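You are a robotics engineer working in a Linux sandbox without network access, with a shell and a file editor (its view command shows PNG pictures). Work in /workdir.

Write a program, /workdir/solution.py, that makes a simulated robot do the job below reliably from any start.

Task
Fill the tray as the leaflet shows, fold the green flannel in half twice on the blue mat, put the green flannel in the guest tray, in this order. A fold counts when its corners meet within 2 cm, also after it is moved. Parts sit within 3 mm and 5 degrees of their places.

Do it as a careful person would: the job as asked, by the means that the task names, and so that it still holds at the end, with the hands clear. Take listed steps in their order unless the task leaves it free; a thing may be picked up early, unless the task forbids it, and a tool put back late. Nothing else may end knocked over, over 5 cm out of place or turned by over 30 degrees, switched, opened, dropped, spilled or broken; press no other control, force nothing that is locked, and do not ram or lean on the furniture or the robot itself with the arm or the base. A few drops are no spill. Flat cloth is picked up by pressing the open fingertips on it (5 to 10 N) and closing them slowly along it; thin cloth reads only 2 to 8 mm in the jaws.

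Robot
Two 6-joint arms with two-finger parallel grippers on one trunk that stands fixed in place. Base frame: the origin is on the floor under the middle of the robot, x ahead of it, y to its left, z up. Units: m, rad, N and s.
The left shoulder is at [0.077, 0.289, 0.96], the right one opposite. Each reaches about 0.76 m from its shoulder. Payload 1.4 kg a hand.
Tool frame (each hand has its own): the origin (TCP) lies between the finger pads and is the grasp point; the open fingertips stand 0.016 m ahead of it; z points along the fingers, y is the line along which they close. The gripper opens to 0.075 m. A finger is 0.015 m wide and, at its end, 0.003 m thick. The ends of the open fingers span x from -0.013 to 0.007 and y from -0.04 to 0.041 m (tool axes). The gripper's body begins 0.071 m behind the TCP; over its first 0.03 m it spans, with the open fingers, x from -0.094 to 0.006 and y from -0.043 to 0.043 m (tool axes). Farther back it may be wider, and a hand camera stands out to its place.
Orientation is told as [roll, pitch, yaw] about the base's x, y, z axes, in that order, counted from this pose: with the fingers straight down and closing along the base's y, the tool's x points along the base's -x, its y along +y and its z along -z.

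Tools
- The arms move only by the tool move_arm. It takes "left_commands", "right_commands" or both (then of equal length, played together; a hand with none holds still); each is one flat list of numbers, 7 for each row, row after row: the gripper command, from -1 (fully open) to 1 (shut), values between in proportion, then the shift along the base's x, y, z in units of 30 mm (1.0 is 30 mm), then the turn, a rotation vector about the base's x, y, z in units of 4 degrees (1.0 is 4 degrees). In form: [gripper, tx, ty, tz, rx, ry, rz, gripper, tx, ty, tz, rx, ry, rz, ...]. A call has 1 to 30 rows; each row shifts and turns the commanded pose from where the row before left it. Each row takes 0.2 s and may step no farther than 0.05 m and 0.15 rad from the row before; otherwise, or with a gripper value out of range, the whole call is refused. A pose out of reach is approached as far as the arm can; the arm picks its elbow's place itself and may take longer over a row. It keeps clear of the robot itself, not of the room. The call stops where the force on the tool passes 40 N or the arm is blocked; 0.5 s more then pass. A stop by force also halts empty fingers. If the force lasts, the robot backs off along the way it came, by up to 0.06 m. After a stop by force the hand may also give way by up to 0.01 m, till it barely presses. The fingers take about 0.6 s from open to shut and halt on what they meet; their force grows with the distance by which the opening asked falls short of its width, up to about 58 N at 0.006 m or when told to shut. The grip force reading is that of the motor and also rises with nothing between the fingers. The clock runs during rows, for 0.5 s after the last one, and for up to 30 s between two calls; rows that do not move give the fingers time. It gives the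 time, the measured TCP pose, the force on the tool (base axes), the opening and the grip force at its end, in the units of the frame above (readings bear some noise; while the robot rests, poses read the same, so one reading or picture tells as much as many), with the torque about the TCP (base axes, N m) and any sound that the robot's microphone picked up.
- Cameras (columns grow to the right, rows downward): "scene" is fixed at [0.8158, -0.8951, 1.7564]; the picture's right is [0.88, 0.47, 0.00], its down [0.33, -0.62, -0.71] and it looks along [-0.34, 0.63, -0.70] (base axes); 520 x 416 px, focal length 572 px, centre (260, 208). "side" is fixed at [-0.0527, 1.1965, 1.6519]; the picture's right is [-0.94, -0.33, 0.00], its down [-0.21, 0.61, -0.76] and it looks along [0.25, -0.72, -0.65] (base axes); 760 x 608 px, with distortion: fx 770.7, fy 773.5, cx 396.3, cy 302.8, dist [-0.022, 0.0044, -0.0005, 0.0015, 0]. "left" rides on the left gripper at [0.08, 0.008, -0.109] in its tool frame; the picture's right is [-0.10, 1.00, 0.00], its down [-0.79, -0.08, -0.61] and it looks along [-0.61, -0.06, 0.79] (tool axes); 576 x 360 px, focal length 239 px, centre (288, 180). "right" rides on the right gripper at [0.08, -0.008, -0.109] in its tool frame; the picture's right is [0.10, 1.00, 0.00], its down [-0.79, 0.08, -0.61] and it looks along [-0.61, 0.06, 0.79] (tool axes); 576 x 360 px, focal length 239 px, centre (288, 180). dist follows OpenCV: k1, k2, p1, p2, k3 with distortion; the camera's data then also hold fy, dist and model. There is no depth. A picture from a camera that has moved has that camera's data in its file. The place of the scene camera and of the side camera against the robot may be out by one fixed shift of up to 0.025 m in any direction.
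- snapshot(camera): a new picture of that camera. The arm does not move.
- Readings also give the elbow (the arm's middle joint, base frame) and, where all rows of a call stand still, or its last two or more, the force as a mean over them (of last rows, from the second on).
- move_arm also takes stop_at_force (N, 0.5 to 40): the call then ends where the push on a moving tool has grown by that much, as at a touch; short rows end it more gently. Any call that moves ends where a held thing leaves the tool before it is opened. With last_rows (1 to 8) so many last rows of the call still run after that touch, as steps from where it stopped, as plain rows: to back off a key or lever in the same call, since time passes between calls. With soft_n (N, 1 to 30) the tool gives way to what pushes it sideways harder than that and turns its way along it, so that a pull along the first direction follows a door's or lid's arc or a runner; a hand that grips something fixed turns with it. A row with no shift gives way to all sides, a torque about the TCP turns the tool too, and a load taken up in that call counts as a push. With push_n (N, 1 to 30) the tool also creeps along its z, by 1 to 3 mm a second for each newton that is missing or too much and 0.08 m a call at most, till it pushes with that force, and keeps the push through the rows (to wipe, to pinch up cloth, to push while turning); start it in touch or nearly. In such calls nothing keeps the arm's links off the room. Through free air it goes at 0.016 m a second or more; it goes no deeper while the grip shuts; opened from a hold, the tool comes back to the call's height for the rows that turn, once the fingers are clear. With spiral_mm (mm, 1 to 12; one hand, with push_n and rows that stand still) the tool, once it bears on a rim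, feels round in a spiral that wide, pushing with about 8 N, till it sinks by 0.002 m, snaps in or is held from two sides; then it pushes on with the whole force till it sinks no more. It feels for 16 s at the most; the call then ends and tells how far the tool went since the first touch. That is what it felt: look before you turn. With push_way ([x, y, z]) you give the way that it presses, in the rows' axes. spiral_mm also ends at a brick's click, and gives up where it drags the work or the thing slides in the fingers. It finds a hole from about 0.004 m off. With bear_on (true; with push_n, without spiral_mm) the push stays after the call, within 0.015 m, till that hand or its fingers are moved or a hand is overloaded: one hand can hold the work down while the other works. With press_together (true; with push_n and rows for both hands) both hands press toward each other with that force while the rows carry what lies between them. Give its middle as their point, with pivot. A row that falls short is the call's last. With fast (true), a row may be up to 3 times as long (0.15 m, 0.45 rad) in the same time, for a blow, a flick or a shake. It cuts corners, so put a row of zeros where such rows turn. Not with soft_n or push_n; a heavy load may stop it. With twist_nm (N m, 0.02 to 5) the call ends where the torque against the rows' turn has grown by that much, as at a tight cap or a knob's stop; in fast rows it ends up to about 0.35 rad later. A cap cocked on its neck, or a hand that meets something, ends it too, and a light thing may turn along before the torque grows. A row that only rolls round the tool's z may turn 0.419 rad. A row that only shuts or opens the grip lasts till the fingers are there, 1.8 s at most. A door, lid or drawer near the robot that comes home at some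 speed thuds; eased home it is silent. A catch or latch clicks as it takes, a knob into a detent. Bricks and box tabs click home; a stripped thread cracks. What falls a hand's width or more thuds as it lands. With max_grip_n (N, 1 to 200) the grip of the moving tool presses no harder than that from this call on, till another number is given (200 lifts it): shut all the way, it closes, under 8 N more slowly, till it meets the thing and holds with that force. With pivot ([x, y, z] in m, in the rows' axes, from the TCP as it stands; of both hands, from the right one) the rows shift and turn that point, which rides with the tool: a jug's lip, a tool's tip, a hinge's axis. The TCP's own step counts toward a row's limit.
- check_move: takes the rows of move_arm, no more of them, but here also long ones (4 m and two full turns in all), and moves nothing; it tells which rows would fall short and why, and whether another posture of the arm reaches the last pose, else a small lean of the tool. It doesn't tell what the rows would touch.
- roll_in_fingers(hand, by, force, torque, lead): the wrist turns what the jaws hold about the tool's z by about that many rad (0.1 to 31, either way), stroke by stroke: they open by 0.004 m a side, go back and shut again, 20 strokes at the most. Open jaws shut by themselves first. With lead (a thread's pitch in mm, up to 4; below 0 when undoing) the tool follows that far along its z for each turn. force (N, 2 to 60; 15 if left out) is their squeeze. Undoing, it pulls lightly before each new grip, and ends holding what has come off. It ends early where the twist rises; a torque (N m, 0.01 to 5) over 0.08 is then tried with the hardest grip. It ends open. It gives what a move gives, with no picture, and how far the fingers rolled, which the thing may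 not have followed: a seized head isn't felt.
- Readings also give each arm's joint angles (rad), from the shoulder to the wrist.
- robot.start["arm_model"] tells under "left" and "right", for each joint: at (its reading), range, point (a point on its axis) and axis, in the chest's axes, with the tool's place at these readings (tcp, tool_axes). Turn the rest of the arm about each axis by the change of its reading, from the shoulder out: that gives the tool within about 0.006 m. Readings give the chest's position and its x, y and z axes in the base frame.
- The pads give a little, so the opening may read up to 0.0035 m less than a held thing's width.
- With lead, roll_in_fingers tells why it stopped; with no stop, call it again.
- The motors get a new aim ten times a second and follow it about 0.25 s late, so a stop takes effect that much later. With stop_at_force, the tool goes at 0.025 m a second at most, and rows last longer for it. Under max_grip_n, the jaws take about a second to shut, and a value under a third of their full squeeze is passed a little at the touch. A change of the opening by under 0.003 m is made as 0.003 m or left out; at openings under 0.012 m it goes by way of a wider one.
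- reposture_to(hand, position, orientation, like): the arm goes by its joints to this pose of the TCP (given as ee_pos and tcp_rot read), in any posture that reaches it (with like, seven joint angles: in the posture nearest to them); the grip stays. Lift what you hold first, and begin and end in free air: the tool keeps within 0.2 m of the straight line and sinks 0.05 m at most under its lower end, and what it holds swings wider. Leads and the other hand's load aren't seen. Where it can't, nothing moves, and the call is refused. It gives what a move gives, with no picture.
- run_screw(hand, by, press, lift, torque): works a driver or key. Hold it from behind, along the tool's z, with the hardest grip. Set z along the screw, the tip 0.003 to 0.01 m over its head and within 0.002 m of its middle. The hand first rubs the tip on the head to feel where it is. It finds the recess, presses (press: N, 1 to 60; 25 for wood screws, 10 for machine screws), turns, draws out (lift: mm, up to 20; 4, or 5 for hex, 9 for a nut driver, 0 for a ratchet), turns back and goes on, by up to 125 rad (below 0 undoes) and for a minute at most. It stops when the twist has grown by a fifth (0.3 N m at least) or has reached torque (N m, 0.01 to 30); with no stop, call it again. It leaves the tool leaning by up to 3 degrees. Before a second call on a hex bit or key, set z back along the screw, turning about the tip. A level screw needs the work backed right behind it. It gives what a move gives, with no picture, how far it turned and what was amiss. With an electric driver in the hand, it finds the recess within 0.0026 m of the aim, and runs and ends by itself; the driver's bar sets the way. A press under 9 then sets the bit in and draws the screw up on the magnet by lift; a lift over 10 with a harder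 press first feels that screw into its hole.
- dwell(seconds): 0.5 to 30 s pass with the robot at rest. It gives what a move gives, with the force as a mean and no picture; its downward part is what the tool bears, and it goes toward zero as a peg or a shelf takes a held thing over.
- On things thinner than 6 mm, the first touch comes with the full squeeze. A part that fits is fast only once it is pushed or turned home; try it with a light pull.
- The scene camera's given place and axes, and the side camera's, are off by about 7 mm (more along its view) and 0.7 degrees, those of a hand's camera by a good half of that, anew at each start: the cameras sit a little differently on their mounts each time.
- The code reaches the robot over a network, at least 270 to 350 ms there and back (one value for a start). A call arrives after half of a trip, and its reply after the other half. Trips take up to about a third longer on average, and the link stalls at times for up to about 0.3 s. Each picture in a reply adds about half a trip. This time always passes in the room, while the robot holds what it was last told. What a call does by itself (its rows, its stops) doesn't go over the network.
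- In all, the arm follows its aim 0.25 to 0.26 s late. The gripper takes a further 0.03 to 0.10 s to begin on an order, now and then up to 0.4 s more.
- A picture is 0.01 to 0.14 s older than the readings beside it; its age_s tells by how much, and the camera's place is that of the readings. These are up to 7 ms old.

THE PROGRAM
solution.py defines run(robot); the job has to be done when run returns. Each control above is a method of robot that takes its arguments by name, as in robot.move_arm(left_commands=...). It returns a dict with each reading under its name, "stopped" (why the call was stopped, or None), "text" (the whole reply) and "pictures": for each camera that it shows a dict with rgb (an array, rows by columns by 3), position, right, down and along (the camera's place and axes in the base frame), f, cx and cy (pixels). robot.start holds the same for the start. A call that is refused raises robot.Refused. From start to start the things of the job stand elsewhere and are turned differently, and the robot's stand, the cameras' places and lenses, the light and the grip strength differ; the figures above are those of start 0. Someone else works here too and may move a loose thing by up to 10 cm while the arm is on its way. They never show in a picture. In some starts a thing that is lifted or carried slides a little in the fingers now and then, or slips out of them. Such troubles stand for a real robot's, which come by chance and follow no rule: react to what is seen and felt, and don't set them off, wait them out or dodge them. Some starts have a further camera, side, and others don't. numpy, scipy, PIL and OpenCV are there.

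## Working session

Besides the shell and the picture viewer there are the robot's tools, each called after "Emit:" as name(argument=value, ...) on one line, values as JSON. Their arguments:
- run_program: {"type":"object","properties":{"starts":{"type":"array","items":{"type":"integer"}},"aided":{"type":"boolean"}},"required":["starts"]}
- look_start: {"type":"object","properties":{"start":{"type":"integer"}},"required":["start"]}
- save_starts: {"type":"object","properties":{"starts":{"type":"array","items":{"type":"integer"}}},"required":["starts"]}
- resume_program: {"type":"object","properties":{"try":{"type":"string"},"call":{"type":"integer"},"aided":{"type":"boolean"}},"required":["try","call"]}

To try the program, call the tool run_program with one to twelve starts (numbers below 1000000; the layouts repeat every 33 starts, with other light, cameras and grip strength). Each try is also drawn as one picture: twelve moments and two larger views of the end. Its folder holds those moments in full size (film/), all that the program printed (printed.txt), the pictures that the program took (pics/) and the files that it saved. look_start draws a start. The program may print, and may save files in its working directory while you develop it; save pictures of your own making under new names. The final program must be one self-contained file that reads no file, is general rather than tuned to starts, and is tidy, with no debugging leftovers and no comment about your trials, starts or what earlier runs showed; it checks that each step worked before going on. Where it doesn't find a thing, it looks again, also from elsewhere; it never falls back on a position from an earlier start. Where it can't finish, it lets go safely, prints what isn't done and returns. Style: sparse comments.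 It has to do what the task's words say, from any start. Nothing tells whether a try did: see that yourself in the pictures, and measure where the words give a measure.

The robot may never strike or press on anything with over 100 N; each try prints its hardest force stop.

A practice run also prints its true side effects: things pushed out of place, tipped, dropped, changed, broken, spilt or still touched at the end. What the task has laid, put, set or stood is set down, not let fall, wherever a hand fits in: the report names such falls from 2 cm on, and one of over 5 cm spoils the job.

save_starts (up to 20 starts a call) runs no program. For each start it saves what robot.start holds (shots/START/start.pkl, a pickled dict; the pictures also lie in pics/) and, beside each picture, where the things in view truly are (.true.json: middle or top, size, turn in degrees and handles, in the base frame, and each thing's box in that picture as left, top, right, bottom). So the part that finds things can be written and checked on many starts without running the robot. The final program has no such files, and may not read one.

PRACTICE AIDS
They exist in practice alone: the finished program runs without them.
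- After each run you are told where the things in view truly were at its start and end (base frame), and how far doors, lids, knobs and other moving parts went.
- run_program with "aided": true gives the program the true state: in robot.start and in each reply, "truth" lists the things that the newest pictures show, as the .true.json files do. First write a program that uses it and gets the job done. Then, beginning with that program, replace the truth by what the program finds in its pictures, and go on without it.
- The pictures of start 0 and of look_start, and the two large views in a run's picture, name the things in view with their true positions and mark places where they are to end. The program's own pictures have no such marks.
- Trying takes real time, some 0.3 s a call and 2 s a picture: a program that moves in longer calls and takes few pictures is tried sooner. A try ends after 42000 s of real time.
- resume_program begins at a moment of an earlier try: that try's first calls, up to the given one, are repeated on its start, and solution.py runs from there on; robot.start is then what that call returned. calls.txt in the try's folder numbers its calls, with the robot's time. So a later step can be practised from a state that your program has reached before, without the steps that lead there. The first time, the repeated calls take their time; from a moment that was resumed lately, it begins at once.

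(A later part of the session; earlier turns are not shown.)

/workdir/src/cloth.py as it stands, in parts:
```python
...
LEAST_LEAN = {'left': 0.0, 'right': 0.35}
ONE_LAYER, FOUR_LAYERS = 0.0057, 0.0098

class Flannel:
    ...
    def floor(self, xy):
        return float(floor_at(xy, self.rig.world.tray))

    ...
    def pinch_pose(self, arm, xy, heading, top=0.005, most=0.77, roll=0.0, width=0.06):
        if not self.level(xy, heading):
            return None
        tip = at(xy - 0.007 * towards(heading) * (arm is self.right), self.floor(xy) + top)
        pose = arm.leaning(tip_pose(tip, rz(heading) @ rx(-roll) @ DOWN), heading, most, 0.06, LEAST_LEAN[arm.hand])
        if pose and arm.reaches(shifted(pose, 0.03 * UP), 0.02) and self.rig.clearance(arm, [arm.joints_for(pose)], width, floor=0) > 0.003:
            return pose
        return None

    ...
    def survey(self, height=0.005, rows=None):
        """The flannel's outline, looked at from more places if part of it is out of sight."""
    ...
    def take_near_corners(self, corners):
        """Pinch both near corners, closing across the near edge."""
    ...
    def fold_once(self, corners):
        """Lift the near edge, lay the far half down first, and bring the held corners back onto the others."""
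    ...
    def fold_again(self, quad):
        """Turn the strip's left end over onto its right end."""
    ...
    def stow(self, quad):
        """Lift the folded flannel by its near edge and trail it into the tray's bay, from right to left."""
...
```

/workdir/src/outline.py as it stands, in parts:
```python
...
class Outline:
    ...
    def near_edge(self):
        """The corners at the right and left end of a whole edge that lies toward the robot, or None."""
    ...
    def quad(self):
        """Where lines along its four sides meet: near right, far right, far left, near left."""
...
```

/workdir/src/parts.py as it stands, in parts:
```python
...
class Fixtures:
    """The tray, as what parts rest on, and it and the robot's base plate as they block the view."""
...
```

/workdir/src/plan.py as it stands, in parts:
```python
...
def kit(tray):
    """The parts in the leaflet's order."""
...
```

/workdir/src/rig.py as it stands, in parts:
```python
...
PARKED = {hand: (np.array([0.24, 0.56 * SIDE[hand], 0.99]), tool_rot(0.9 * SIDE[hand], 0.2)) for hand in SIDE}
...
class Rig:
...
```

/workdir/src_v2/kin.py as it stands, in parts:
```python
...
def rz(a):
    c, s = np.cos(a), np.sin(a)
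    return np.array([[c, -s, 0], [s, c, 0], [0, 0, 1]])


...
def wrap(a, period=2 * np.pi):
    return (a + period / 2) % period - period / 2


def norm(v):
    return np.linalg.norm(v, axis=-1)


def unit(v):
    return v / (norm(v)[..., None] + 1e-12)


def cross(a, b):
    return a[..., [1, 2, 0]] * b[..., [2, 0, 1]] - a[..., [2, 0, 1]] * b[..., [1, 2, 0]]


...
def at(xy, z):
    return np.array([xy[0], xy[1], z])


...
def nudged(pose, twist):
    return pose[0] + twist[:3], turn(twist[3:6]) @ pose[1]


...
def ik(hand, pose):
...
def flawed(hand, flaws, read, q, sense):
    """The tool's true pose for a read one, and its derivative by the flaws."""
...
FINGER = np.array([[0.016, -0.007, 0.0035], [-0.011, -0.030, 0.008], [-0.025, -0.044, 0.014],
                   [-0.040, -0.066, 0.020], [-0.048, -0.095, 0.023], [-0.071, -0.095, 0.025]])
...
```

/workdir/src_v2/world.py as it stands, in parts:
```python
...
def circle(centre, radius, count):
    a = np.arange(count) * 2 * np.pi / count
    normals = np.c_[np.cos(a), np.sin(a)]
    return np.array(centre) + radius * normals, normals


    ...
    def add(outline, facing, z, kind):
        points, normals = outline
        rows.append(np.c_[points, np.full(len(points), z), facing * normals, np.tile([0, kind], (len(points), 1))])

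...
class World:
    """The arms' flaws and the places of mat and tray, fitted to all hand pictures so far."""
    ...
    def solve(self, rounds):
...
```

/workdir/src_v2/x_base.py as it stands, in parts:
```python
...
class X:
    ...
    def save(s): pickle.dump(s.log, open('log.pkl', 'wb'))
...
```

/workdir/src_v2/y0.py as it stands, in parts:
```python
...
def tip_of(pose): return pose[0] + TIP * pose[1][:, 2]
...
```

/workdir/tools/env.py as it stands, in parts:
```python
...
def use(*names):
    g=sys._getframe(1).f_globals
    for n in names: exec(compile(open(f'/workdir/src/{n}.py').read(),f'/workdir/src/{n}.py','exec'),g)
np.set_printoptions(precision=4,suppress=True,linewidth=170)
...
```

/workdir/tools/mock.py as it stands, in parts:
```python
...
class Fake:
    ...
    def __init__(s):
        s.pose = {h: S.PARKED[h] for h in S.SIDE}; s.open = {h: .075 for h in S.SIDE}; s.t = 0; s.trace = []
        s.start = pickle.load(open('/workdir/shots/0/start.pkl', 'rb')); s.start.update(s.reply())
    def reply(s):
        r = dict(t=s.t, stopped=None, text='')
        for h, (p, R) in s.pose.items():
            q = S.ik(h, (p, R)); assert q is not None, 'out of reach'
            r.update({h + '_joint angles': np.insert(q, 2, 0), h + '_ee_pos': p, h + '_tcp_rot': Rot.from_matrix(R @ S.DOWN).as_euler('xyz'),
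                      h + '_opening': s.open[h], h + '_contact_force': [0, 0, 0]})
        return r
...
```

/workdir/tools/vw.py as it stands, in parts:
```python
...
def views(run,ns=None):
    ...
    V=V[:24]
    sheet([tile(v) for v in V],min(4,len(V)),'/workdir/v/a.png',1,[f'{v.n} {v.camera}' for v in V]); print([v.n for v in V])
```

```bash
cd /workdir && cat > twin/sim.py <<'E'
"""My own rough model of the flannel (plain MuJoCo flex), driven by the real Flannel code through a fake robot."""
import sys, os, pickle, types, time, copy, numpy as np, cv2, mujoco
from scipy.spatial.transform import Rotation as Rot
def load(*names):
    S = types.ModuleType('sol'); sys.modules['sol'] = S
    for n in names: exec(compile(open(f'/workdir/src/{n}.py').read(), f'/workdir/src/{n}.py', 'exec'), S.__dict__)
    return S
S = load('kin', 'cam', 'world', 'rig', 'setup', 'parts', 'plan', 'outline', os.environ.get('CLOTH', 'cloth'))
np.set_printoptions(precision=4, suppress=True, linewidth=170)
N, CELL, TABLE = 11, .031, .74
IJ = np.array([(i, j) for i in range(N) for j in range(N)]); FLAT = np.c_[IJ * CELL, np.zeros(N * N)]
def tris(i0=0, i1=N - 1, j0=0, j1=N - 1):
    return np.array([t for i in range(i0, i1) for j in range(j0, j1) for a in [i * N + j] for t in ((a, a + N, a + N + 1), (a, a + N + 1, a + 1))])
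TRI = tris(); CORNERS = [0, (N - 1) * N, N * N - 1, N - 1]
P0 = dict(young=1e5, mass=.04, radius=.003, mu_mat=1.0, mu_self=.6, mu_finger=1.5, grip=8., dt=.002, it=40, damp=.0003, tc=.006, imp='.95 .99 .002', bd=1e-3)
fl = lambda a: ' '.join(map(str, np.ravel(a)))
def build(tray, p):
    verts = ''.join(f'<body name="v{k}" pos="{fl(x)}"><inertial pos="0 0 0" mass="{p["mass"] / N / N}" diaginertia="1e-9 1e-9 1e-9"/>' +
                    ''.join(f'<joint type="slide" axis="{a}" damping="{p["damp"]}"/>' for a in ('1 0 0', '0 1 0', '0 0 1')) + '</body>' for k, x in enumerate(FLAT))
    def flex(name, T, inner):
        ids, E = np.unique(T, return_inverse=True)
        return f'<flex name="{name}" dim="2" radius="{p["radius"]}" body="{" ".join(f"v{k}" for k in ids)}" vertex="{fl(np.zeros((len(ids), 3)))}" element="{fl(E)}">{inner}</flex>'
    flexes = flex('c', TRI, f'<contact contype="0" conaffinity="0" selfcollide="none" internal="false"/><elasticity young="{p["young"]}" poisson="0" thickness=".002" elastic2d="bend" damping="{p["bd"]}"/>')
    for k, (a, b) in enumerate((a, b) for a in ((0, 5), (5, 10)) for b in ((0, 5), (5, 10))):
        flexes += flex(f'p{k}', tris(*a, *b), f'<contact contype="1" conaffinity="3" selfcollide="auto" internal="false" condim="3" friction="{p["mu_self"]}" solref="{p["tc"]} 1" solimp="{p["imp"]}"/>')
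    meshes = hands = acts = eqs = ''
    for side in (-1, 1):
        for k in range(3):
            pts = [[x, side * y, z] for z, far, thick in S.FINGER[k:k + 2] for x in (far, S.FINGER_NEAR) for y in (0, thick)]
            meshes += f'<mesh name="f{side}{k}" vertex="{fl(pts)}"/>'
    for h in S.SIDE:
        fingers = ''.join(f'<body name="{h}{side}" gravcomp="1"><inertial pos="0 0 0" mass=".05" diaginertia="1e-5 1e-5 1e-5"/><joint name="{h}f{side}" type="slide" axis="0 {side} 0" damping="30" armature=".2" range="0 .04"/>' +
                          ''.join(f'<geom type="mesh" mesh="f{side}{k}" contype="2" conaffinity="0" priority="2" friction="{p["mu_finger"]}" solref=".004 1" solimp=".99 .999 .002"/>' for k in range(3)) + '</body>' for side in (-1, 1))
        joints = ''.join(f'<joint name="{h}{k}" type="{"slide" if k < 3 else "hinge"}" axis="{a}" armature="{0 if k < 3 else .01}" damping="{110 if k < 3 else 3}"/>' for k, a in enumerate(('1 0 0', '0 1 0', '0 0 1', '0 0 1', '1 0 0', '0 1 0')))
        hands += f'<body name="{h}" gravcomp="1"><inertial pos="0 0 0" mass="1" diaginertia=".01 .01 .01"/>{joints}<body gravcomp="1" quat="0 0 1 0">{fingers}</body></body>'
        acts += ''.join(f'<position joint="{h}{k}" kp="{1200 if k < 3 else 33}"/>' for k in range(6))
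        acts += ''.join(f'<position joint="{h}f{side}" kp="4000" forcerange="-{p["grip"] + 8} 30"/>' for side in (-1, 1))
        eqs += f'<joint joint1="{h}f-1" joint2="{h}f1" solref=".004 1"/>'
    c = np.array(tray) + S.BAY; box = lambda x, y, z, a, b, h: f'<geom type="box" pos="{x} {y} {TABLE + z}" size="{a} {b} {h}" contype="2" conaffinity="2" priority="1" friction="{p["mu_mat"]}" solref="{p["tc"]} 1" solimp="{p["imp"]}"/>'
    walls = box(*c, -.006, .104, .104, .014) + box(c[0] - .104, c[1], .004, .004, .108, .024) + box(c[0] + .161, c[1], .004, .061, .108, .024) + ''.join(box(c[0], c[1] + s * .104, .004, .108, .004, .024) for s in (-1, 1))
    return mujoco.MjModel.from_xml_string(f'''<mujoco><compiler angle="radian"/><option timestep="{p["dt"]}" integrator="implicitfast" solver="CG" iterations="{p["it"]}" tolerance="1e-8" jacobian="sparse" cone="{p.get("cone", "pyramidal")}" impratio="{p.get("impratio", 1)}"/>
<size memory="100M"/><asset>{meshes}</asset><worldbody><geom type="plane" pos="0 0 {TABLE}" size="1 1 .1" contype="2" conaffinity="2" priority="1" friction="{p["mu_mat"]}" solref="{p["tc"]} 1" solimp="{p["imp"]}"/>{walls}{verts}{hands}</worldbody>
<deformable>{flexes}</deformable><equality><flex flex="c" solref=".005 1" solimp=".97 .99 .002"/>{eqs}</equality><actuator>{acts}</actuator></mujoco>''')
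class Twin:
    class Refused(Exception): pass
    def __init__(s, tray=(.405, 0), seed=0, noise=.001, **p):
        s.p = {**P0, **p}; s.m = build(tray, s.p); s.d = mujoco.MjData(s.m); s.rng = np.random.default_rng(seed); s.noise = noise
        s.cmd = {h: S.PARKED[h] for h in S.SIDE}; s.want = {h: .075 for h in S.SIDE}; s.t = 0; s.simmed = 0; s.film = None
        s.off = {h: np.zeros(3) for h in S.SIDE}
        s.d.ctrl[:] = s.target(); s.d.qpos[363:] = s.d.ctrl; s.put(FLAT + [.3, .2, TABLE + .003], 0)
        s.start = pickle.load(open('/workdir/shots/0/start.pkl', 'rb')); s.start.update(s.reply())
        rig = s.rig = S.Rig(s); rig.world = S.World(np.r_[tray, 0], np.r_[np.add(tray, [.025, .425]), 0])
        rig.picture = lambda c: None; rig.look = lambda arm: s
        for a in rig.arms.values(): a.unsure = False
        fx = S.Fixtures(rig.world)
        for part in S.kit(fx): part.put(part.seat, fx); rig.things.append(part)
    @property
    def X(s): return s.d.qpos[:363].reshape(-1, 3) + FLAT
    def put(s, X, settle=.5):
        s.d.qpos[:363] = (X - FLAT).ravel(); s.d.qvel[:] = 0; mujoco.mj_forward(s.m, s.d)
        if settle: mujoco.mj_step(s.m, s.d, int(settle / s.p['dt']))
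    def flat(s, corner, yaw=0., turns=0, flip=False):
        X = FLAT - [.155, .155, 0]
        if flip: X = X * [1, -1, 1]
        s.put((X @ S.rz(turns * np.pi / 2).T + [.155, .155, 0]) @ S.rz(yaw).T + S.at(corner, TABLE + .0035))
    def true(s, h):
        q = S.ik(h, s.cmd[h]); assert q is not None
        return S.flawed(h, S.FLAW_MEAN, s.cmd[h], q, np.zeros(6))[0]
    def target(s):
        out = []
        for k, h in enumerate(S.SIDE):
            p, R = s.true(h); e = Rot.from_matrix(R @ S.DOWN).as_euler('ZXY'); old = s.d.ctrl[8 * k + 3:8 * k + 6]
            out += [*(p + s.off[h]), *(old + S.wrap(e - old))] + [s.want[h] / 2 if s.want[h] > 1e-4 else -.003] * 2
        return np.array(out)
    def reply(s):
        r = dict(t=s.t, stopped=None, text='')
        for k, (h, (p, R)) in enumerate(s.cmd.items()):
            z = s.d.qpos[363 + 8 * k:371 + 8 * k]; p = p + z[:3] - s.d.ctrl[8 * k:8 * k + 3]; q = S.ik(h, (p, R))
            if q is None: q = S.ik(h, s.cmd[h])
            r.update({h + '_joint angles': np.insert(q, 2, 0), h + '_ee_pos': p, h + '_tcp_rot': Rot.from_matrix(R @ S.DOWN).as_euler('xyz'),
                      h + '_opening': s.reading(z[6] + z[7]), h + '_contact_force': [0, 0, 0]})
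        return r
    def reading(s, w): return max(w - .0035 * np.clip((.03 - w) / .01, 0, 1), 0.)
    def row(s, T=.2):
        d, a, b = s.d, s.d.ctrl.copy(), s.target(); s.t += T; X = s.X
        near = min(S.norm(X - c[8 * k:8 * k + 3]).min() for k in (0, 1) for c in (a, b)) < .075
        if not near and s.still:
            d.ctrl[:] = b; d.qpos[363:] = np.where(np.arange(16) % 8 > 5, np.maximum(b, 0), b); d.qvel[363:] = 0; return
        n = int(round(T / .02))
        for k in range(n):
            c = a + (b - a) * (k + 1) / n; c[[6, 7, 14, 15]] = np.clip(c[[6, 7, 14, 15]], d.ctrl[[6, 7, 14, 15]] - .0013, d.ctrl[[6, 7, 14, 15]] + .0013)
            d.ctrl[:] = c; mujoco.mj_step(s.m, d, int(round(.02 / s.p['dt'])))
        s.simmed += T; s.still = S.norm(s.X - X).max() < .0004
        if s.film is not None: s.film.append(s.frame())
    still = True
    def frame(s): return s.X, s.d.qpos[363:].copy()
    def move_arm(s, left_commands=None, right_commands=None, **kw):
        for h, c in (('left', left_commands), ('right', right_commands)):
            if c and np.abs(np.reshape(c, (-1, 7))[:, 1:4].sum(0)).max() > 1: s.off[h] = s.rng.normal(0, s.noise, 3)
        for k in range(len(left_commands or right_commands) // 7):
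            for h, c in (('left', left_commands), ('right', right_commands)):
                if c:
                    row = np.array(c[7 * k:7 * k + 7]); s.cmd[h] = S.nudged(s.cmd[h], row[1:] * np.repeat([.03, np.radians(4)], 3)); s.want[h] = .075 * (1 - row[0]) / 2
            s.row()
        s.row(.4)
        return s.reply()
    def reposture_to(s, hand, position, orientation): return s.reply()
    def dwell(s, seconds): s.row(.6); return s.reply()
    def corners(s): return s.X[CORNERS]
    def state(s): return copy.deepcopy((s.d.qpos, s.d.ctrl, s.cmd, s.want, {h: a.__dict__ for h, a in s.rig.arms.items()}))
    def restore(s, st):
        q, c, s.cmd, s.want, arms = copy.deepcopy(st); s.d.qpos[:] = q; s.d.ctrl[:] = c; s.d.qvel[:] = 0; s.still = False
        for h, a in arms.items(): s.rig.arms[h].__dict__.update(a)
def cloth_map(views, points):
    o = points[0, 0, :2]; m = np.zeros(points.shape[:2], np.uint8); X = views[0].X
    for t in TRI:
        if X[t, 2].min() < TABLE + .09: cv2.fillConvexPoly(m, np.round((X[t, :2] - o) / .002 * 16).astype(np.int32)[:, ::-1], 1, shift=4)
    return m, np.zeros(m.shape, bool)
S.cloth_map = cloth_map
def mm(a):
    if isinstance(a, (list, tuple)): return '[' + ' '.join(mm(b) for b in a) + ']'
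    if isinstance(a, np.ndarray): return '(' + ','.join(mm(b) for b in a) + ')'
    return '%.0f' % (a * 1000) if isinstance(a, float) else str(a)
S.note = lambda *a: None
def render(frame, centre=None, az=-2.4, el=.6, half=.2, size=330):
    X, H = frame; centre = (X.max(0) + X.min(0)) / 2 if centre is None else np.asarray(centre)
    back = np.array([np.cos(az) * np.cos(el), np.sin(az) * np.cos(el), np.sin(el)]); right = S.unit(np.cross([0, 0, 1], back)); up = np.cross(back, right)
    px = lambda P: np.round((np.stack([(P - centre) @ right, -(P - centre) @ up], -1) / half + 1) * size * 8).astype(np.int32)
    zb = np.full((size, size), -9., np.float32); im = np.full((size, size, 3), (110, 125, 165), np.uint8); yy, xx = np.mgrid[:size, :size]
    def tri(P, col, edge):
        u = px(P) / 16; z = (P - centre) @ back; x0, y0 = np.clip(np.floor(u.min(0)).astype(int), 0, size); x1, y1 = np.clip(np.ceil(u.max(0)).astype(int) + 1, 0, size)
        A = np.c_[u, np.ones(3)]
        if x1 <= x0 or y1 <= y0 or abs(np.linalg.det(A)) < 1e-6: return
        I = np.linalg.inv(A); w = np.stack([xx[y0:y1, x0:x1], yy[y0:y1, x0:x1], np.ones((y1 - y0, x1 - x0))], -1) @ I; dz = w @ z
        m = (w.min(-1) >= -1e-6) & (dz > zb[y0:y1, x0:x1]); zb[y0:y1, x0:x1][m] = dz[m]
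        dist = w / S.norm(I[:2].T); c = np.where((dist.min(-1) < .5)[..., None], np.multiply(col, .75), col)
        for k in edge: c = np.where((dist[..., k] < 1.5)[..., None], (200, 30, 30), c)
        im[y0:y1, x0:x1][m] = c[m]
    for t in TRI:
        n = S.unit(np.cross(X[t[1]] - X[t[0]], X[t[2]] - X[t[0]])); base = (130, 210, 120) if n @ back > 0 else (205, 205, 110)
        edge = [k for k in range(3) if any((IJ[np.delete(t, k)][:, a] == b).all() for a in (0, 1) for b in (0, N - 1))]
        tri(X[t], np.multiply(base, .55 + .45 * abs(n @ S.unit(back + [0.3, 0.2, .8]))), edge)
    for k in (0, 1):
        z = H[8 * k:8 * k + 8]; R = Rot.from_euler('ZXY', z[3:6]).as_matrix() @ S.DOWN
        for side in (-1, 1):
            P = np.array([[-.007, 0, .016], [.006, 0, .016], [.006, 0, -.025], [-.044, 0, -.025]]) + [0, side * z[6], 0]; P = P @ R.T + z[:3]
            tri(P[:3], (50, 50, 50), ()); tri(P[[0, 2, 3]], (50, 50, 50), ())
    for c in CORNERS: cv2.circle(im, tuple(px(X[c]) // 16), 2, (255, 0, 255), -1)
    return im
def show(ims, cols=6, out='/workdir/v/a.png', labels=None):
    from PIL import Image
    ims = [i.copy() for i in ims]
    for i, l in zip(ims, labels or []): cv2.putText(i, str(l), (4, 14), 0, .45, (255, 255, 255), 1)
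    ims += [np.zeros_like(ims[0])] * (-len(ims) % cols)
    Image.fromarray(np.vstack([np.hstack(ims[k:k + cols]) for k in range(0, len(ims), cols)])).save(out)
E
cat > twin/t1.py <<'E'
from sim import *
S.TUNE = dict(xr=0.033, xl=0.033, yr=-0.003, yl=-0.012, y2=0.033, d3=0.065, roll=0.55, z=0.02, open=0.022)
p = eval('dict(%s)' % (sys.argv[1] if len(sys.argv) > 1 else ''))
tw = Twin(**p); f = S.Flannel(tw.rig); ims, labs = [], []
def note(tag, f, *a):
    print(tag, *map(mm, a), 'w', [mm(x.opening) for x in f.rig.arms.values()], 't %.0f sim %.0f cpu %.0f' % (tw.t, tw.simmed, time.process_time()), flush=True)
    ims.append(render(tw.frame())); labs.append(tag)
S.note = note
def rel(tag):
    c = tw.corners(); note(tag, f, c[:, :2] - c[1, :2], c[:, 2] - TABLE)
tw.flat(f.station + [.01, .01])
try:
    f.fold_once(f.survey().near_edge()); rel('F1')
    f.fold_again(f.survey().quad()); rel('F2')
    f.stow(f.survey().quad()); rel('BAY')
except S.Trouble as e: note(str(e), f)
show(ims, 6, os.environ.get('OUT', '/workdir/v/a.png'), labs)
E
cd twin && OMP_NUM_THREADS=1 timeout 550 python3 t1.py 2>&1 | tail -30
```

```text
WARNING: flex 'p0' is not rigid and has no equality constraints or passive forces
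Element name 'p0', id 1, line 3

WARNING: flex 'p1' is not rigid and has no equality constraints or passive forces
Element name 'p1', id 2, line 3

WARNING: flex 'p2' is not rigid and has no equality constraints or passive forces
Element name 'p2', id 3, line 3

WARNING: flex 'p3' is not rigid and has no equality constraints or passive forces
Element name 'p3', id 4, line 3

the flannel is not in the fingers w ['0', '0'] t 20 sim 7 cpu 3
```

```bash
cd /workdir/twin && sed -i 's/^from scipy.spatial.transform import Rotation as Rot/from scipy.spatial.transform import Rotation as Rot\nimport warnings; warnings.simplefilter("ignore"); mujoco.set_mju_user_warning(lambda m: None)/' sim.py && cat > t2.py <<'E'
from sim import *
p = eval('dict(%s)' % (sys.argv[1] if len(sys.argv) > 1 else ''))
tw = Twin(**p); f = S.Flannel(tw.rig); tw.flat(f.station + [.01, .01]); ends = f.survey().near_edge(); tw.film = []
try: f.take_near_corners(ends)
except S.Trouble as e: print(e)
for X, H in tw.film[-22:]: print(mm(H[:3] - [0, 0, TABLE + .016]), mm(H[6] + H[7]), mm(H[14] + H[15]), mm(X[[0, 10]] - [0, 0, TABLE]))
show([render(fr, S.at(ends[1].tip, TABLE + .02), az=1.9, el=.3, half=.08) for fr in tw.film[-22::2]])
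E
OMP_NUM_THREADS=1 timeout 550 python3 t2.py 2>&1 | tail -24
```

```text
the flannel is not in the fingers
(323,498,2) 55 55 ((306,206,14),(305,514,3))
(323,498,1) 55 55 ((303,226,4),(305,514,3))
(323,498,1) 55 55 ((307,211,20),(305,513,3))
(323,498,1) 55 55 ((303,219,16),(305,513,3))
(323,498,1) 55 55 ((305,216,18),(304,514,3))
(323,498,1) 50 55 ((305,216,19),(302,513,3))
(323,498,1) 44 54 ((305,215,19),(303,513,3))
(323,498,1) 39 53 ((304,216,18),(306,511,4))
(323,498,0) 33 52 ((304,216,18),(309,508,7))
(322,498,0) 29 51 ((303,217,18),(310,510,13))
(322,498,0) 23 50 ((304,216,18),(323,497,21))
(322,498,0) 18 49 ((304,216,19),(323,494,21))
(323,498,0) 13 48 ((305,214,20),(328,488,19))
(323,498,0) 8 47 ((306,215,21),(326,485,18))
(324,499,0) 2 46 ((306,215,19),(325,478,15))
(324,499,0) -2 44 ((307,214,18),(336,468,7))
(324,499,0) -2 43 ((308,213,18),(339,465,9))
(324,499,0) -2 37 ((311,212,20),(343,463,11))
(323,498,5) -2 -2 ((317,241,4),(335,461,13))
(323,498,12) -2 -2 ((302,243,2),(335,461,10))
(323,498,15) -2 -2 ((302,241,3),(334,461,10))
(323,498,16) -2 -2 ((302,238,3),(333,462,10))
```

```bash
cd /workdir/twin && python3 - <<'E'
s=open('sim.py').read()
s=s.replace('damping="30" armature=".2" range="0 .04"','damping="15" armature=".1" range="0.0 .04" solreflimit=".004 1"')
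s=s.replace('''damping="{110 if k < 3 else 3}"''','''damping="{p["kp"] * .09 if k < 3 else 3}"''').replace('''kp="{1200 if k < 3 else 33}"''','''kp="{p["kp"] if k < 3 else 33}"''')
s=s.replace('''kp="4000" forcerange="-{p["grip"] + 8} 30"''','''kp="2000" forcerange="-{p["grip"]} 30"''').replace("grip=8.,","grip=5., kp=400,")
s=s.replace('''<geom type="mesh" mesh="f{side}{k}" contype="2" conaffinity="0" priority="2" friction="{p["mu_finger"]}" solref=".004 1" solimp=".99 .999 .002"/>' for k in range(3))''','''<geom type="capsule" size=".0018" fromto="{x0} {side * .0018} {.0142} {x1} {side * .0018} {z1}" contype="4" conaffinity="0" priority="2" friction="{p["mu_finger"]}" solref=".004 1" solimp=".99 .999 .002"/>' for x0, x1, z1 in ((.004, .004, -.04), (-.001, -.02, -.04), (-.006, -.06, -.04), (.004, -.006, .0142)))''')
s=s.replace('<contact contype="1" conaffinity="3"','<contact contype="1" conaffinity="7"')
s=s.replace('contype="2" conaffinity="2"','contype="2" conaffinity="4"')
s=s.replace('''priority="2" friction''','''priority="2" friction''').replace('''</equality>''','''</equality><contact>{pairs}</contact>''')
s=s.replace("    return mujoco.MjModel","    pairs = ''\n    return mujoco.MjModel")
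s=s.replace('''contype="2" conaffinity="4" priority="1"''','''contype="2" conaffinity="0" priority="1"''')
s=s.replace('''size="1 1 .1" contype="2"''','''size="1 1 .1" contype="2"''').replace('{walls}{verts}','<geom type="plane" pos="0 0 {TABLE}" size="1 1 .1" contype="0" conaffinity="8" priority="3" condim="1"/>{walls}{verts}').replace('contype="4" conaffinity="0" priority="2"','contype="12" conaffinity="0" priority="2"')
open('sim.py','w').write(s)
E
OMP_NUM_THREADS=1 timeout 550 python3 t2.py 2>&1 | tail -24
```

```text
the flannel is not in the fingers
(323,498,3) 55 55 ((305,204,3),(305,514,3))
(323,498,3) 55 55 ((305,204,7),(305,514,3))
(323,499,3) 55 55 ((304,206,9),(305,514,3))
(323,499,3) 55 55 ((301,216,3),(306,514,3))
(323,499,3) 55 55 ((300,224,6),(306,515,3))
(324,499,3) 50 50 ((299,224,8),(305,515,3))
(324,499,3) 44 44 ((298,223,9),(304,515,3))
(323,499,3) 39 39 ((297,222,10),(306,515,2))
(323,499,3) 34 33 ((297,223,11),(307,516,2))
(323,499,3) 28 27 ((296,227,9),(309,516,1))
(323,499,4) 22 22 ((296,223,15),(308,517,2))
(323,499,4) 17 16 ((299,216,20),(308,517,2))
(323,499,4) 11 11 ((300,216,21),(308,517,2))
(323,498,4) 6 5 ((299,217,20),(308,517,2))
(323,498,3) -0 -0 ((295,227,10),(307,517,2))
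(323,499,4) -0 -0 ((296,231,3),(307,517,2))
(323,498,4) -0 -0 ((295,229,3),(307,517,2))
(323,498,4) -0 -0 ((295,227,3),(307,517,2))
(323,498,7) -0 -0 ((295,227,3),(307,520,3))
(323,498,12) -0 -0 ((297,211,3),(307,521,3))
(323,498,15) -0 -0 ((297,211,3),(307,521,3))
(323,498,16) -0 -0 ((297,211,3),(307,521,3))
```

```bash
cd /workdir/twin && cat > t3.py <<'E'
from sim import *
p = eval('dict(%s)' % (sys.argv[1] if len(sys.argv) > 1 else ''))
tw = Twin(**p); f = S.Flannel(tw.rig); tw.flat(f.station + [.01, .01]); ends = f.survey().near_edge()
jaws = f.jaws
def j(*a, **k):
    d, m = tw.d, tw.m
    print('ncon', d.ncon, 'iter', d.solver_niter[0], 'z', mm(np.sort(tw.X[:, 2] - TABLE)[[0, 5, 60, -5, -1]]))
    for i, c in enumerate(d.contact):
        if c.geom.max() > 6:
            F = np.zeros(6); mujoco.mj_contactForce(m, d, i, F); print(c.geom, c.flex, c.elem, mm(c.pos - [0, 0, TABLE]), '%.2f' % (c.dist * 1e3), c.frame[:3], F[:3], c.friction[0], c.dim)
    sys.exit()
f.jaws = j
f.take_near_corners(ends)
E
OMP_NUM_THREADS=1 timeout 550 python3 t3.py 2>&1 | tail -50
```

```text
ncon 211 iter 40 z (0,2,3,17,31)
[ 1 15] [-1 -1] [-1 -1] (355,207,-0) -0.28 [0. 0. 1.] [2.4042 0.     0.    ] 1.0 1
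[ 1 18] [-1 -1] [-1 -1] (355,207,-0) -0.28 [0. 0. 1.] [2.4042 0.     0.    ] 1.0 1
[ 1 19] [-1 -1] [-1 -1] (296,207,-0) -0.34 [0. 0. 1.] [2.9943 0.     0.    ] 1.0 1
[ 1 22] [-1 -1] [-1 -1] (296,207,-0) -0.34 [0. 0. 1.] [2.9943 0.     0.    ] 1.0 1
[ 7 -1] [-1  2] [-1 18] (353,495,3) -0.90 [ 0.0303 -0.0131 -0.9995] [ 1.0235 -0.0167 -0.0113] 1.5 3
[ 8 -1] [-1  2] [-1 18] (353,500,3) -0.84 [ 0.0303 -0.0131 -0.9995] [ 0.8828 -0.0152 -0.0097] 1.5 3
[ 8 -1] [-1  2] [-1 19] (352,500,3) -0.84 [-0.0215  0.0394 -0.999 ] [ 0.7739 -0.025   0.0028] 1.5 3
[ 9 -1] [-1  2] [-1 19] (352,505,3) -1.04 [-0.0215  0.0394 -0.999 ] [ 1.2081 -0.032   0.0043] 1.5 3
[10 -1] [-1  2] [-1 18] (353,495,3) -0.90 [ 0.0303 -0.0131 -0.9995] [ 1.0235 -0.0167 -0.0113] 1.5 3
[10 -1] [-1  2] [-1 19] (352,505,3) -1.04 [-0.0215  0.0394 -0.999 ] [ 1.2081 -0.032   0.0043] 1.5 3
[16 -1] [-1  1] [-1 10] (355,213,3) -0.41 [ 0.0205  0.8906 -0.4543] [ 0.2353 -0.0072  0.0068] 1.5 3
[17 -1] [-1  1] [-1 10] (355,216,4) -1.00 [-0.0156  0.0392 -0.9991] [ 1.0278 -0.0232  0.0108] 1.5 3
[18 -1] [-1  1] [-1 10] (355,216,4) -1.00 [-0.0156  0.0392 -0.9991] [ 1.0278 -0.0232  0.0108] 1.5 3
```

```bash
cd /workdir/twin && python3 - <<'E'
s=open('sim.py').read()
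s=s.replace("            out += [*(p + s.off[h])","            p = p + (h == 'right') * .8 * max(0, TABLE + .005 - S.tip_of((p, R))[2]) * S.at(S.unit(-R[:2, 0]), 0)\n            out += [*(p + s.off[h])")
open('sim.py','w').write(s)
E
export OMP_NUM_THREADS=1; (python3 t2.py "mu_mat=.6,mu_self=.4,mu_finger=2,kp=250" 2>&1 | tail -22 | awk 'NR%3==0' > /tmp/a.txt &  python3 t2.py "mu_mat=.6,mu_self=.4,mu_finger=2,kp=250,cone='elliptic',impratio=5" 2>&1 | tail -22 | awk 'NR%3==0' > /tmp/b.txt; wait); cat /tmp/a.txt; echo; cat /tmp/b.txt
```

```text
(323,498,4) 55 55 ((303,227,3),(307,517,3))
(324,498,4) 50 50 ((302,228,3),(305,517,3))
(323,498,4) 34 34 ((304,228,2),(306,517,2))
(323,498,4) 17 17 ((305,227,1),(305,517,1))
(323,499,4) -0 -0 ((304,227,2),(306,518,2))
(323,498,5) -0 -0 ((305,219,2),(306,518,3))
(323,498,15) -0 -0 ((307,204,3),(302,514,3))

(323,498,-0) 55 55 ((310,232,41),(390,451,3))
(323,498,-0) 49 49 ((305,221,3),(385,453,3))
(323,498,-0) 33 33 ((312,221,3),(385,453,3))
(323,498,-0) 16 17 ((325,225,3),(383,457,3))
(323,498,-0) -0 -0 ((313,180,5),(347,423,3))
(323,498,-0) -0 -0 ((316,173,4),(347,426,3))
(323,498,15) -0 -0 ((317,176,19),(347,425,3))
```

```bash
cd /workdir/twin && sed -i 's/solver="CG"/solver="{p.get("solver", "CG")}"/' sim.py; export OMP_NUM_THREADS=1; ( (time python3 t2.py "mu_mat=.6,mu_self=.4,mu_finger=2,kp=400,solver='Newton',it=30" | tail -22 | awk 'NR%2==0') > /tmp/a.txt 2>&1 &  (time python3 t2.py "mu_mat=.6,mu_self=.4,mu_finger=2,kp=400,it=200" 2>&1 | tail -22 | awk 'NR%2==0') > /tmp/b.txt 2>&1; wait); cat /tmp/a.txt; echo; cat /tmp/b.txt
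```

```text
(323,499,3) 55 55 ((303,223,3),(308,518,3))
(323,498,3) 55 55 ((302,229,3),(308,518,3))
(324,498,3) 50 50 ((302,229,6),(306,518,3))
(323,498,3) 39 39 ((305,227,17),(305,518,3))
(323,499,3) 28 28 ((302,231,20),(306,519,2))
(323,499,4) 17 17 ((309,231,29),(306,519,2))
(323,499,4) 6 9 ((332,230,31),(306,520,2))
(323,498,4) -0 3 ((319,232,30),(306,520,2))
(323,498,4) -0 3 ((320,222,31),(306,520,3))
(323,498,12) -0 3 ((323,204,37),(295,506,3))
(323,498,16) -0 3 ((324,205,44),(294,504,3))

real	0m12.566s
user	0m12.384s
sys	0m0.076s

(323,499,3) 55 55 ((303,223,3),(308,518,3))
(323,499,3) 55 55 ((302,229,3),(308,518,3))
(324,498,3) 50 50 ((302,229,5),(306,519,3))
(323,498,3) 39 39 ((305,227,17),(305,518,2))
(323,499,4) 28 28 ((302,231,21),(305,519,2))
(323,499,4) 17 17 ((308,230,29),(304,520,3))
(323,499,4) 6 9 ((332,230,31),(304,520,2))
(323,498,4) -0 3 ((319,232,31),(304,521,3))
(323,498,4) -0 3 ((320,222,32),(304,521,3))
(323,498,12) -0 3 ((326,206,38),(296,510,3))
(323,498,16) -0 3 ((327,206,44),(295,509,3))

real	0m7.153s
user	0m7.022s
sys	0m0.067s
```

```bash
cd /workdir/twin; sed -i 's/mu_mat=1.0, mu_self=.6, mu_finger=1.5, grip=5., kp=400, dt=.002, it=40/mu_mat=.6, mu_self=.4, mu_finger=2., grip=10., kp=1200, dt=.002, it=150/' sim.py; export OMP_NUM_THREADS=1; ( (python3 t2.py "kp=1200" | tail -22 | awk 'NR%2==0') > /tmp/a.txt 2>&1 &  (python3 t2.py "kp=700,radius=.002" 2>&1 | tail -22 | awk 'NR%2==0') > /tmp/b.txt 2>&1; wait); cat /tmp/a.txt; echo; cat /tmp/b.txt
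```

```text
(323,498,2) 55 55 ((303,226,3),(308,518,3))
(323,498,2) 55 55 ((301,233,3),(307,518,3))
(323,498,2) 50 52 ((301,232,5),(306,519,3))
(323,498,2) 39 39 ((300,231,10),(322,501,25))
(323,498,3) 28 28 ((297,240,18),(331,488,8))
(323,498,3) 17 17 ((311,241,31),(329,489,8))
(323,498,3) 8 7 ((328,244,32),(327,490,7))
(323,498,2) 3 -0 ((295,257,3),(323,491,5))
(323,498,3) 3 -0 ((295,253,3),(323,491,6))
(323,498,12) 3 -0 ((296,231,3),(324,492,13))
(324,498,16) 3 -0 ((300,210,3),(324,492,16))

(323,499,1) 55 55 ((303,221,2),(309,520,2))
(323,498,1) 55 55 ((302,228,2),(309,520,2))
(323,498,1) 50 50 ((301,228,3),(307,520,2))
(323,498,1) 39 39 ((302,228,16),(305,520,1))
(323,499,1) 29 28 ((299,229,17),(309,521,1))
(323,498,2) 17 17 ((305,229,27),(309,521,1))
(323,498,2) 6 9 ((330,229,29),(310,522,1))
(323,498,1) -0 1 ((316,231,30),(309,522,1))
(323,498,2) -0 1 ((319,220,30),(309,522,1))
(323,498,12) -0 1 ((322,203,39),(298,507,2))
(323,498,16) -0 1 ((324,205,45),(297,505,2))
```

```bash
cd /workdir/twin; python3 - <<'E'
s=open('sim.py').read()
s=s.replace("            p = p + (h == 'right') * .8 * max(0, TABLE + .005 - S.tip_of((p, R))[2]) * S.at(S.unit(-R[:2, 0]), 0)\n","")
s=s.replace('''range="0.0 .04" solreflimit=".004 1"/>' +''','''range="0.0 .04" solreflimit=".004 1"/><joint type="slide" axis="0 0 -1" stiffness="{p["kz"]}" springref="-.003" damping="8" armature=".05" range="0 .03" solreflimit=".004 1"/>' +''')
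s=s.replace("kp=1200,","kp=1200, kz=200,")
s=s.replace('<geom type="plane" pos="0 0 {TABLE}" size="1 1 .1" contype="0"','<geom type="plane" pos="0 0 {TABLE - .002}" size="1 1 .1" contype="0"')
# qpos layout: 10 per hand
s=s.replace("s.d.ctrl[:] = s.target(); s.d.qpos[363:] = s.d.ctrl;","s.d.ctrl[:] = s.target(); s.d.qpos[HQ] = s.d.ctrl;")
s=s.replace("z = s.d.qpos[363 + 8 * k:371 + 8 * k];","z = s.d.qpos[HQ][8 * k:8 * k + 8];").replace("d.qpos[363:] = np.where","d.qpos[HQ] = np.where").replace("s.d.qpos[363:].copy()","s.d.qpos[HQ]")
s=s.replace("TRI = tris();","HQ = 363 + np.array([0, 1, 2, 3, 4, 5, 6, 8, 10, 11, 12, 13, 14, 15, 16, 18]); S.SLIDE = 0.\nTRI = tris();")
open('sim.py','w').write(s)
s=open('../src/cloth.py').read()
s=s.replace("xy - 0.007 * towards","xy - SLIDE * towards").replace("ONE_LAYER, FOUR","SLIDE = 0.007\nONE_LAYER, FOUR")
open('../src/cloth.py','w').write(s)
E
export OMP_NUM_THREADS=1; ( (python3 t2.py "kz=200" | tail -22 | awk 'NR%2==0') > /tmp/a.txt 2>&1 ); cat /tmp/a.txt
```

```text
(323,498,-5) 55 55 ((305,200,3),(304,511,3))
(323,498,-6) 55 55 ((305,200,3),(304,510,3))
(323,498,-6) 50 50 ((303,201,3),(302,510,3))
(323,498,-6) 39 39 ((305,199,6),(303,512,3))
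(323,498,-6) 28 28 ((303,201,8),(299,510,7))
(323,498,-6) 17 17 ((301,201,14),(296,510,8))
(323,498,-6) 6 6 ((316,202,31),(294,509,11))
(323,498,-6) -0 -0 ((299,201,13),(299,509,19))
(323,498,-1) -0 -0 ((300,205,12),(302,508,23))
(324,498,12) -0 -0 ((302,210,25),(295,509,18))
(324,498,16) -0 -0 ((303,211,35),(301,509,37))
```

View /workdir/v/a.png

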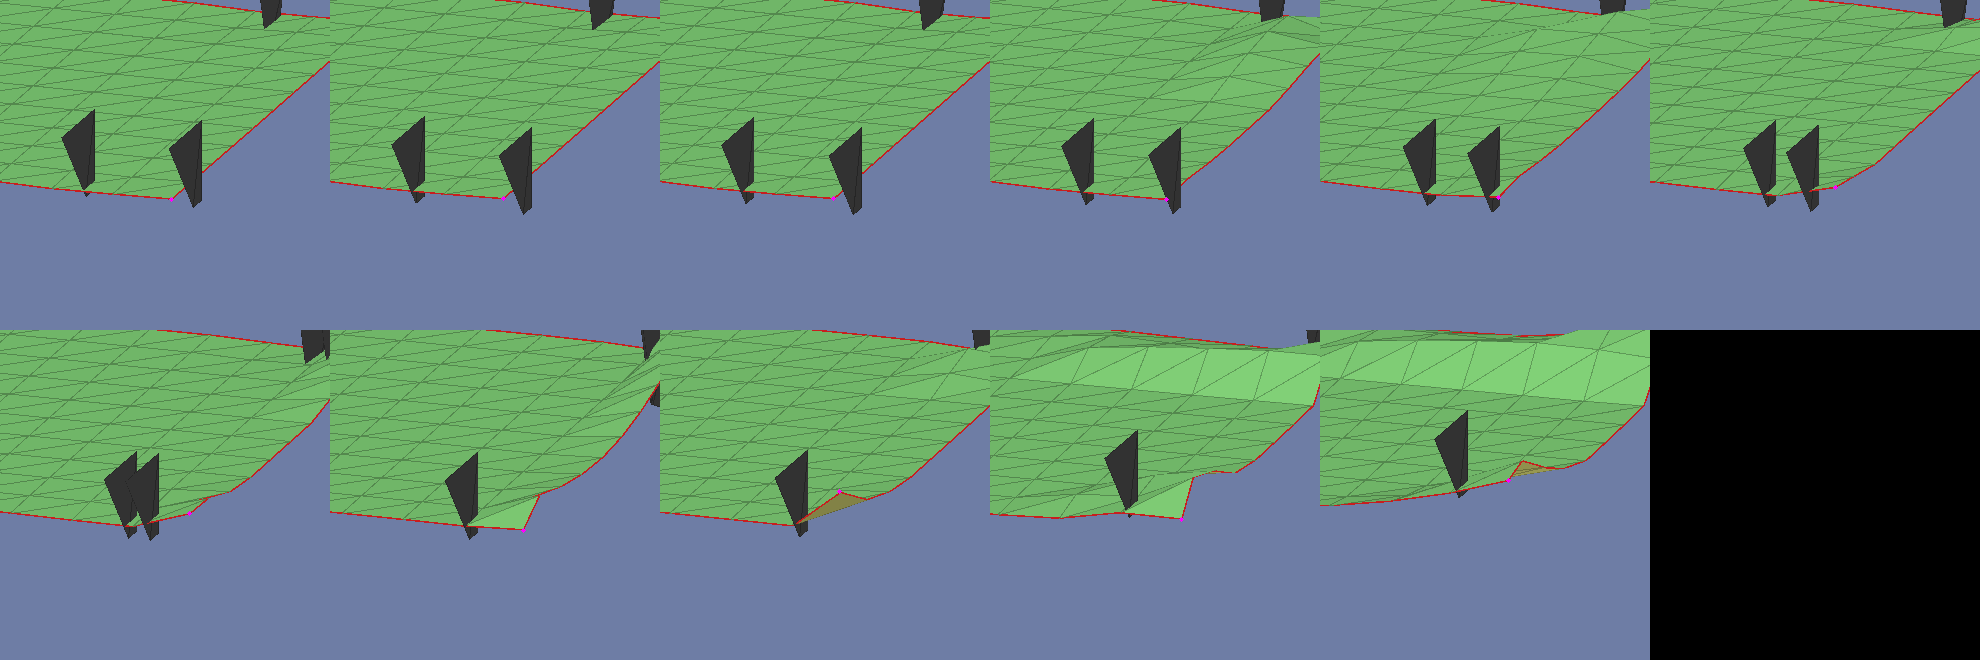

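```bash
cd /workdir/twin; python3 - <<'E'
import re
s=open('sim.py').read()
a=s.index("f'<geom type=\"capsule\""); b=s.index(" + '</body>' for side in (-1, 1))")
s=s[:a]+'''f'<geom type="mesh" mesh="f{side}{k}" contype="12" conaffinity="0" priority="2" friction="{p["mu_finger"]}" solref=".004 1" solimp=".995 .999 .002"/>' for k in range(2))'''+s[b:]
s=s.replace("grip=10.,","grip=4.,")
open('sim.py','w').write(s)
E
export OMP_NUM_THREADS=1; ( (time python3 t2.py "kz=200" | tail -22 | awk 'NR%2==0') > /tmp/a.txt 2>&1 ); cat /tmp/a.txt
```

```text
(323,498,-5) 55 55 ((305,201,3),(304,511,3))
(323,498,-6) 55 55 ((305,201,3),(304,511,3))
(323,498,-6) 50 50 ((304,201,3),(302,511,3))
(323,498,-6) 39 40 ((307,200,3),(305,511,3))
(323,498,-6) 28 30 ((312,201,3),(313,508,15))
(323,498,-6) 18 18 ((318,211,2),(321,498,24))
(323,498,-6) 8 5 ((319,225,3),(321,492,23))
(323,498,-6) 2 -0 ((322,265,3),(323,489,24))
(323,498,-1) 2 -0 ((322,266,3),(324,489,25))
(323,498,12) -0 -0 ((321,264,3),(325,486,31))
(323,498,16) 2 -0 ((316,252,3),(324,479,28))

real	0m4.614s
user	0m4.547s
sys	0m0.051s
```

```bash
cd /workdir/twin; python3 - <<'E'
s=open('sim.py').read()
s=s.replace("            d.ctrl[:] = c; mujoco.mj_step(s.m, d, int(round(.02 / s.p['dt'])))\n","            closing = c[[6, 14]] - d.ctrl[[6, 14]]; d.ctrl[:] = c; s.stick(closing); s.steps(int(round(.02 / s.p['dt'])))\n")
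s=s.replace("    still = True\n",'''    still = True
    def stick(s, closing):
        m, d, X = s.m, s.d, s.X
        for k, h in enumerate(S.SIDE):
            bodies = [m.body(f'{h}{side}').id for side in (-1, 1)]
            if closing[k] > 1e-6 and d.ctrl[8 * k + 6] > d.qpos[HQ[8 * k + 6]]: s.pins = [p for p in s.pins if p[0] not in bodies]
            if closing[k] > -1e-6: continue
            con = d.contact
            for i in np.flatnonzero(np.isin(m.geom_bodyid[con.geom[:, 0]], bodies) & (con.flex[:, 1] > 0) & (con.geom[:, 0] >= 0)):
                b, fx, e = m.geom_bodyid[con.geom[i, 0]], con.flex[i, 1], con.elem[i, 1]; R = d.xmat[b].reshape(3, 3)
                if ((con.pos[i] - d.xpos[b]) @ R)[2] < s.p['reach']: continue
                v = m.flex_vertbodyid[m.flex_vertadr[fx] + m.flex_elem[m.flex_elemdataadr[fx] + 3 * e:][:3]] - 1
                w = np.linalg.lstsq((X[v[1:]] - X[v[0]]).T, con.pos[i] - X[v[0]], rcond=None)[0]; w = np.clip(np.r_[1 - w.sum(), w], 0, 1); w /= w.sum()
                W = np.zeros(N * N); W[v] = w
                if all(p[0] != b or S.norm((p[1] - W) @ FLAT) > s.p['apart'] for p in s.pins): s.pins.append((b, W, (W @ X - d.xpos[b]) @ R))
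    def steps(s, n):
        m, d = s.m, s.d; d.qfrc_applied[:] = 0
        if not s.pins: return mujoco.mj_step(m, d, n)
        b, W, off = map(np.array, zip(*s.pins)); K = np.linalg.solve(W @ W.T + .15 * np.eye(len(W)), W).T; rest = W @ FLAT
        mass = s.p['mass'] / N / N; kk, cc = .9 * mass / s.p['dt'] ** 2, .45 * mass / s.p['dt']
        for _ in range(n):
            e = d.xpos[b] + np.einsum('kij,kj->ki', d.xmat[b].reshape(-1, 3, 3), off) - rest - W @ d.qpos[:363].reshape(-1, 3)
            d.qfrc_applied[:363] = (K @ (kk * np.clip(e, -.012, .012) - cc * W @ d.qvel[:363].reshape(-1, 3))).ravel(); mujoco.mj_step(m, d)
''')
s=s.replace("s.film = None\n","s.film = None; s.pins = []\n").replace("kz=200,","kz=200, reach=.004, apart=.014,").replace("grip=4.,","grip=2.,")
s=s.replace("    def reading(s, w): return max(w - .0035 * np.clip((.03 - w) / .01, 0, 1), 0.)","""    def reading(s, w, h):
        pins = [p for p in s.pins if s.m.body(p[0]).name.startswith(h)]
        if s.want[h] > 1e-4 or not pins: return max(w, 0.)
        tip = s.d.xpos[pins[0][0]] + s.d.xmat[pins[0][0]].reshape(3, 3)[:, 2] * .005; grid = FINE @ s.X; near = FINE[S.norm(grid - tip) < .014] @ FLAT; groups = []
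        for x in near:
            if all(S.norm(x - g) > .07 for g in groups): groups.append(x)
        return .001 + .003 * max(len(groups), 1)""").replace("s.reading(z[6] + z[7])","s.reading(z[6] + z[7], h)")
s=s.replace("P0 = dict(","FINE = np.array([np.bincount(t, w, N * N) for t in TRI for w in np.array([[4, 1, 1], [1, 4, 1], [1, 1, 4], [2, 2, 2]]) / 6])\nP0 = dict(")
s=s.replace("s.cmd, s.want, {h: a.__dict__","s.cmd, s.want, s.pins, {h: a.__dict__").replace("q, c, s.cmd, s.want, arms =","q, c, s.cmd, s.want, s.pins, arms =")
s=s.replace("damping=\"15\" armature=\".1\"","damping=\"8\" armature=\".1\"")
open('sim.py','w').write(s)
E
export OMP_NUM_THREADS=1; ( (time python3 t2.py "young=1e5" | tail -22 | awk 'NR%2==0') > /tmp/a.txt 2>&1 ); cat /tmp/a.txt;  (OUT=/workdir/v/a.png python3 t1.py young=1e5 > /tmp/a.txt 2>&1 & OUT=/workdir/v/b.png python3 t1.py young=2e4 > /tmp/b.txt 2>&1; wait); cat /tmp/a.txt /tmp/b.txt
```

```text
(323,498,-5) 55 55 ((305,201,3),(304,511,3))
(323,498,-6) 55 55 ((305,201,3),(304,511,3))
(323,498,-6) 49 49 ((304,201,3),(302,511,3))
(322,498,-6) 40 40 ((307,200,3),(304,511,3))
(321,498,-6) 30 32 ((310,201,4),(308,510,5))
(321,498,-6) 21 28 ((312,205,3),(312,511,3))
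(321,498,-6) 14 20 ((316,207,2),(315,511,2))
(321,498,-6) 3 5 ((323,211,2),(320,510,2))
(321,498,-1) -0 -0 ((327,214,2),(322,510,2))
(321,498,13) -0 -0 ((327,214,10),(316,511,13))
(324,498,16) -0 -0 ((317,213,20),(314,511,21))

real	0m4.782s
user	0m4.647s
sys	0m0.107s
near taken w ['4', '4'] t 20 sim 7 cpu 4
laid [None None] w ['4', '4'] t 29 sim 17 cpu 8
laid [None None] w ['4', '4'] t 37 sim 25 cpu 12
laid [None None] w ['4', '4'] t 45 sim 33 cpu 16
the lower half does not lie flat w ['4', '4'] t 45 sim 33 cpu 16
near taken w ['4', '4'] t 20 sim 7 cpu 4
laid [None None] w ['4', '4'] t 29 sim 17 cpu 8
laid [None None] w ['4', '4'] t 37 sim 25 cpu 12
laid [None None] w ['4', '4'] t 45 sim 33 cpu 15
the lower half does not lie flat w ['4', '4'] t 45 sim 33 cpu 16
```

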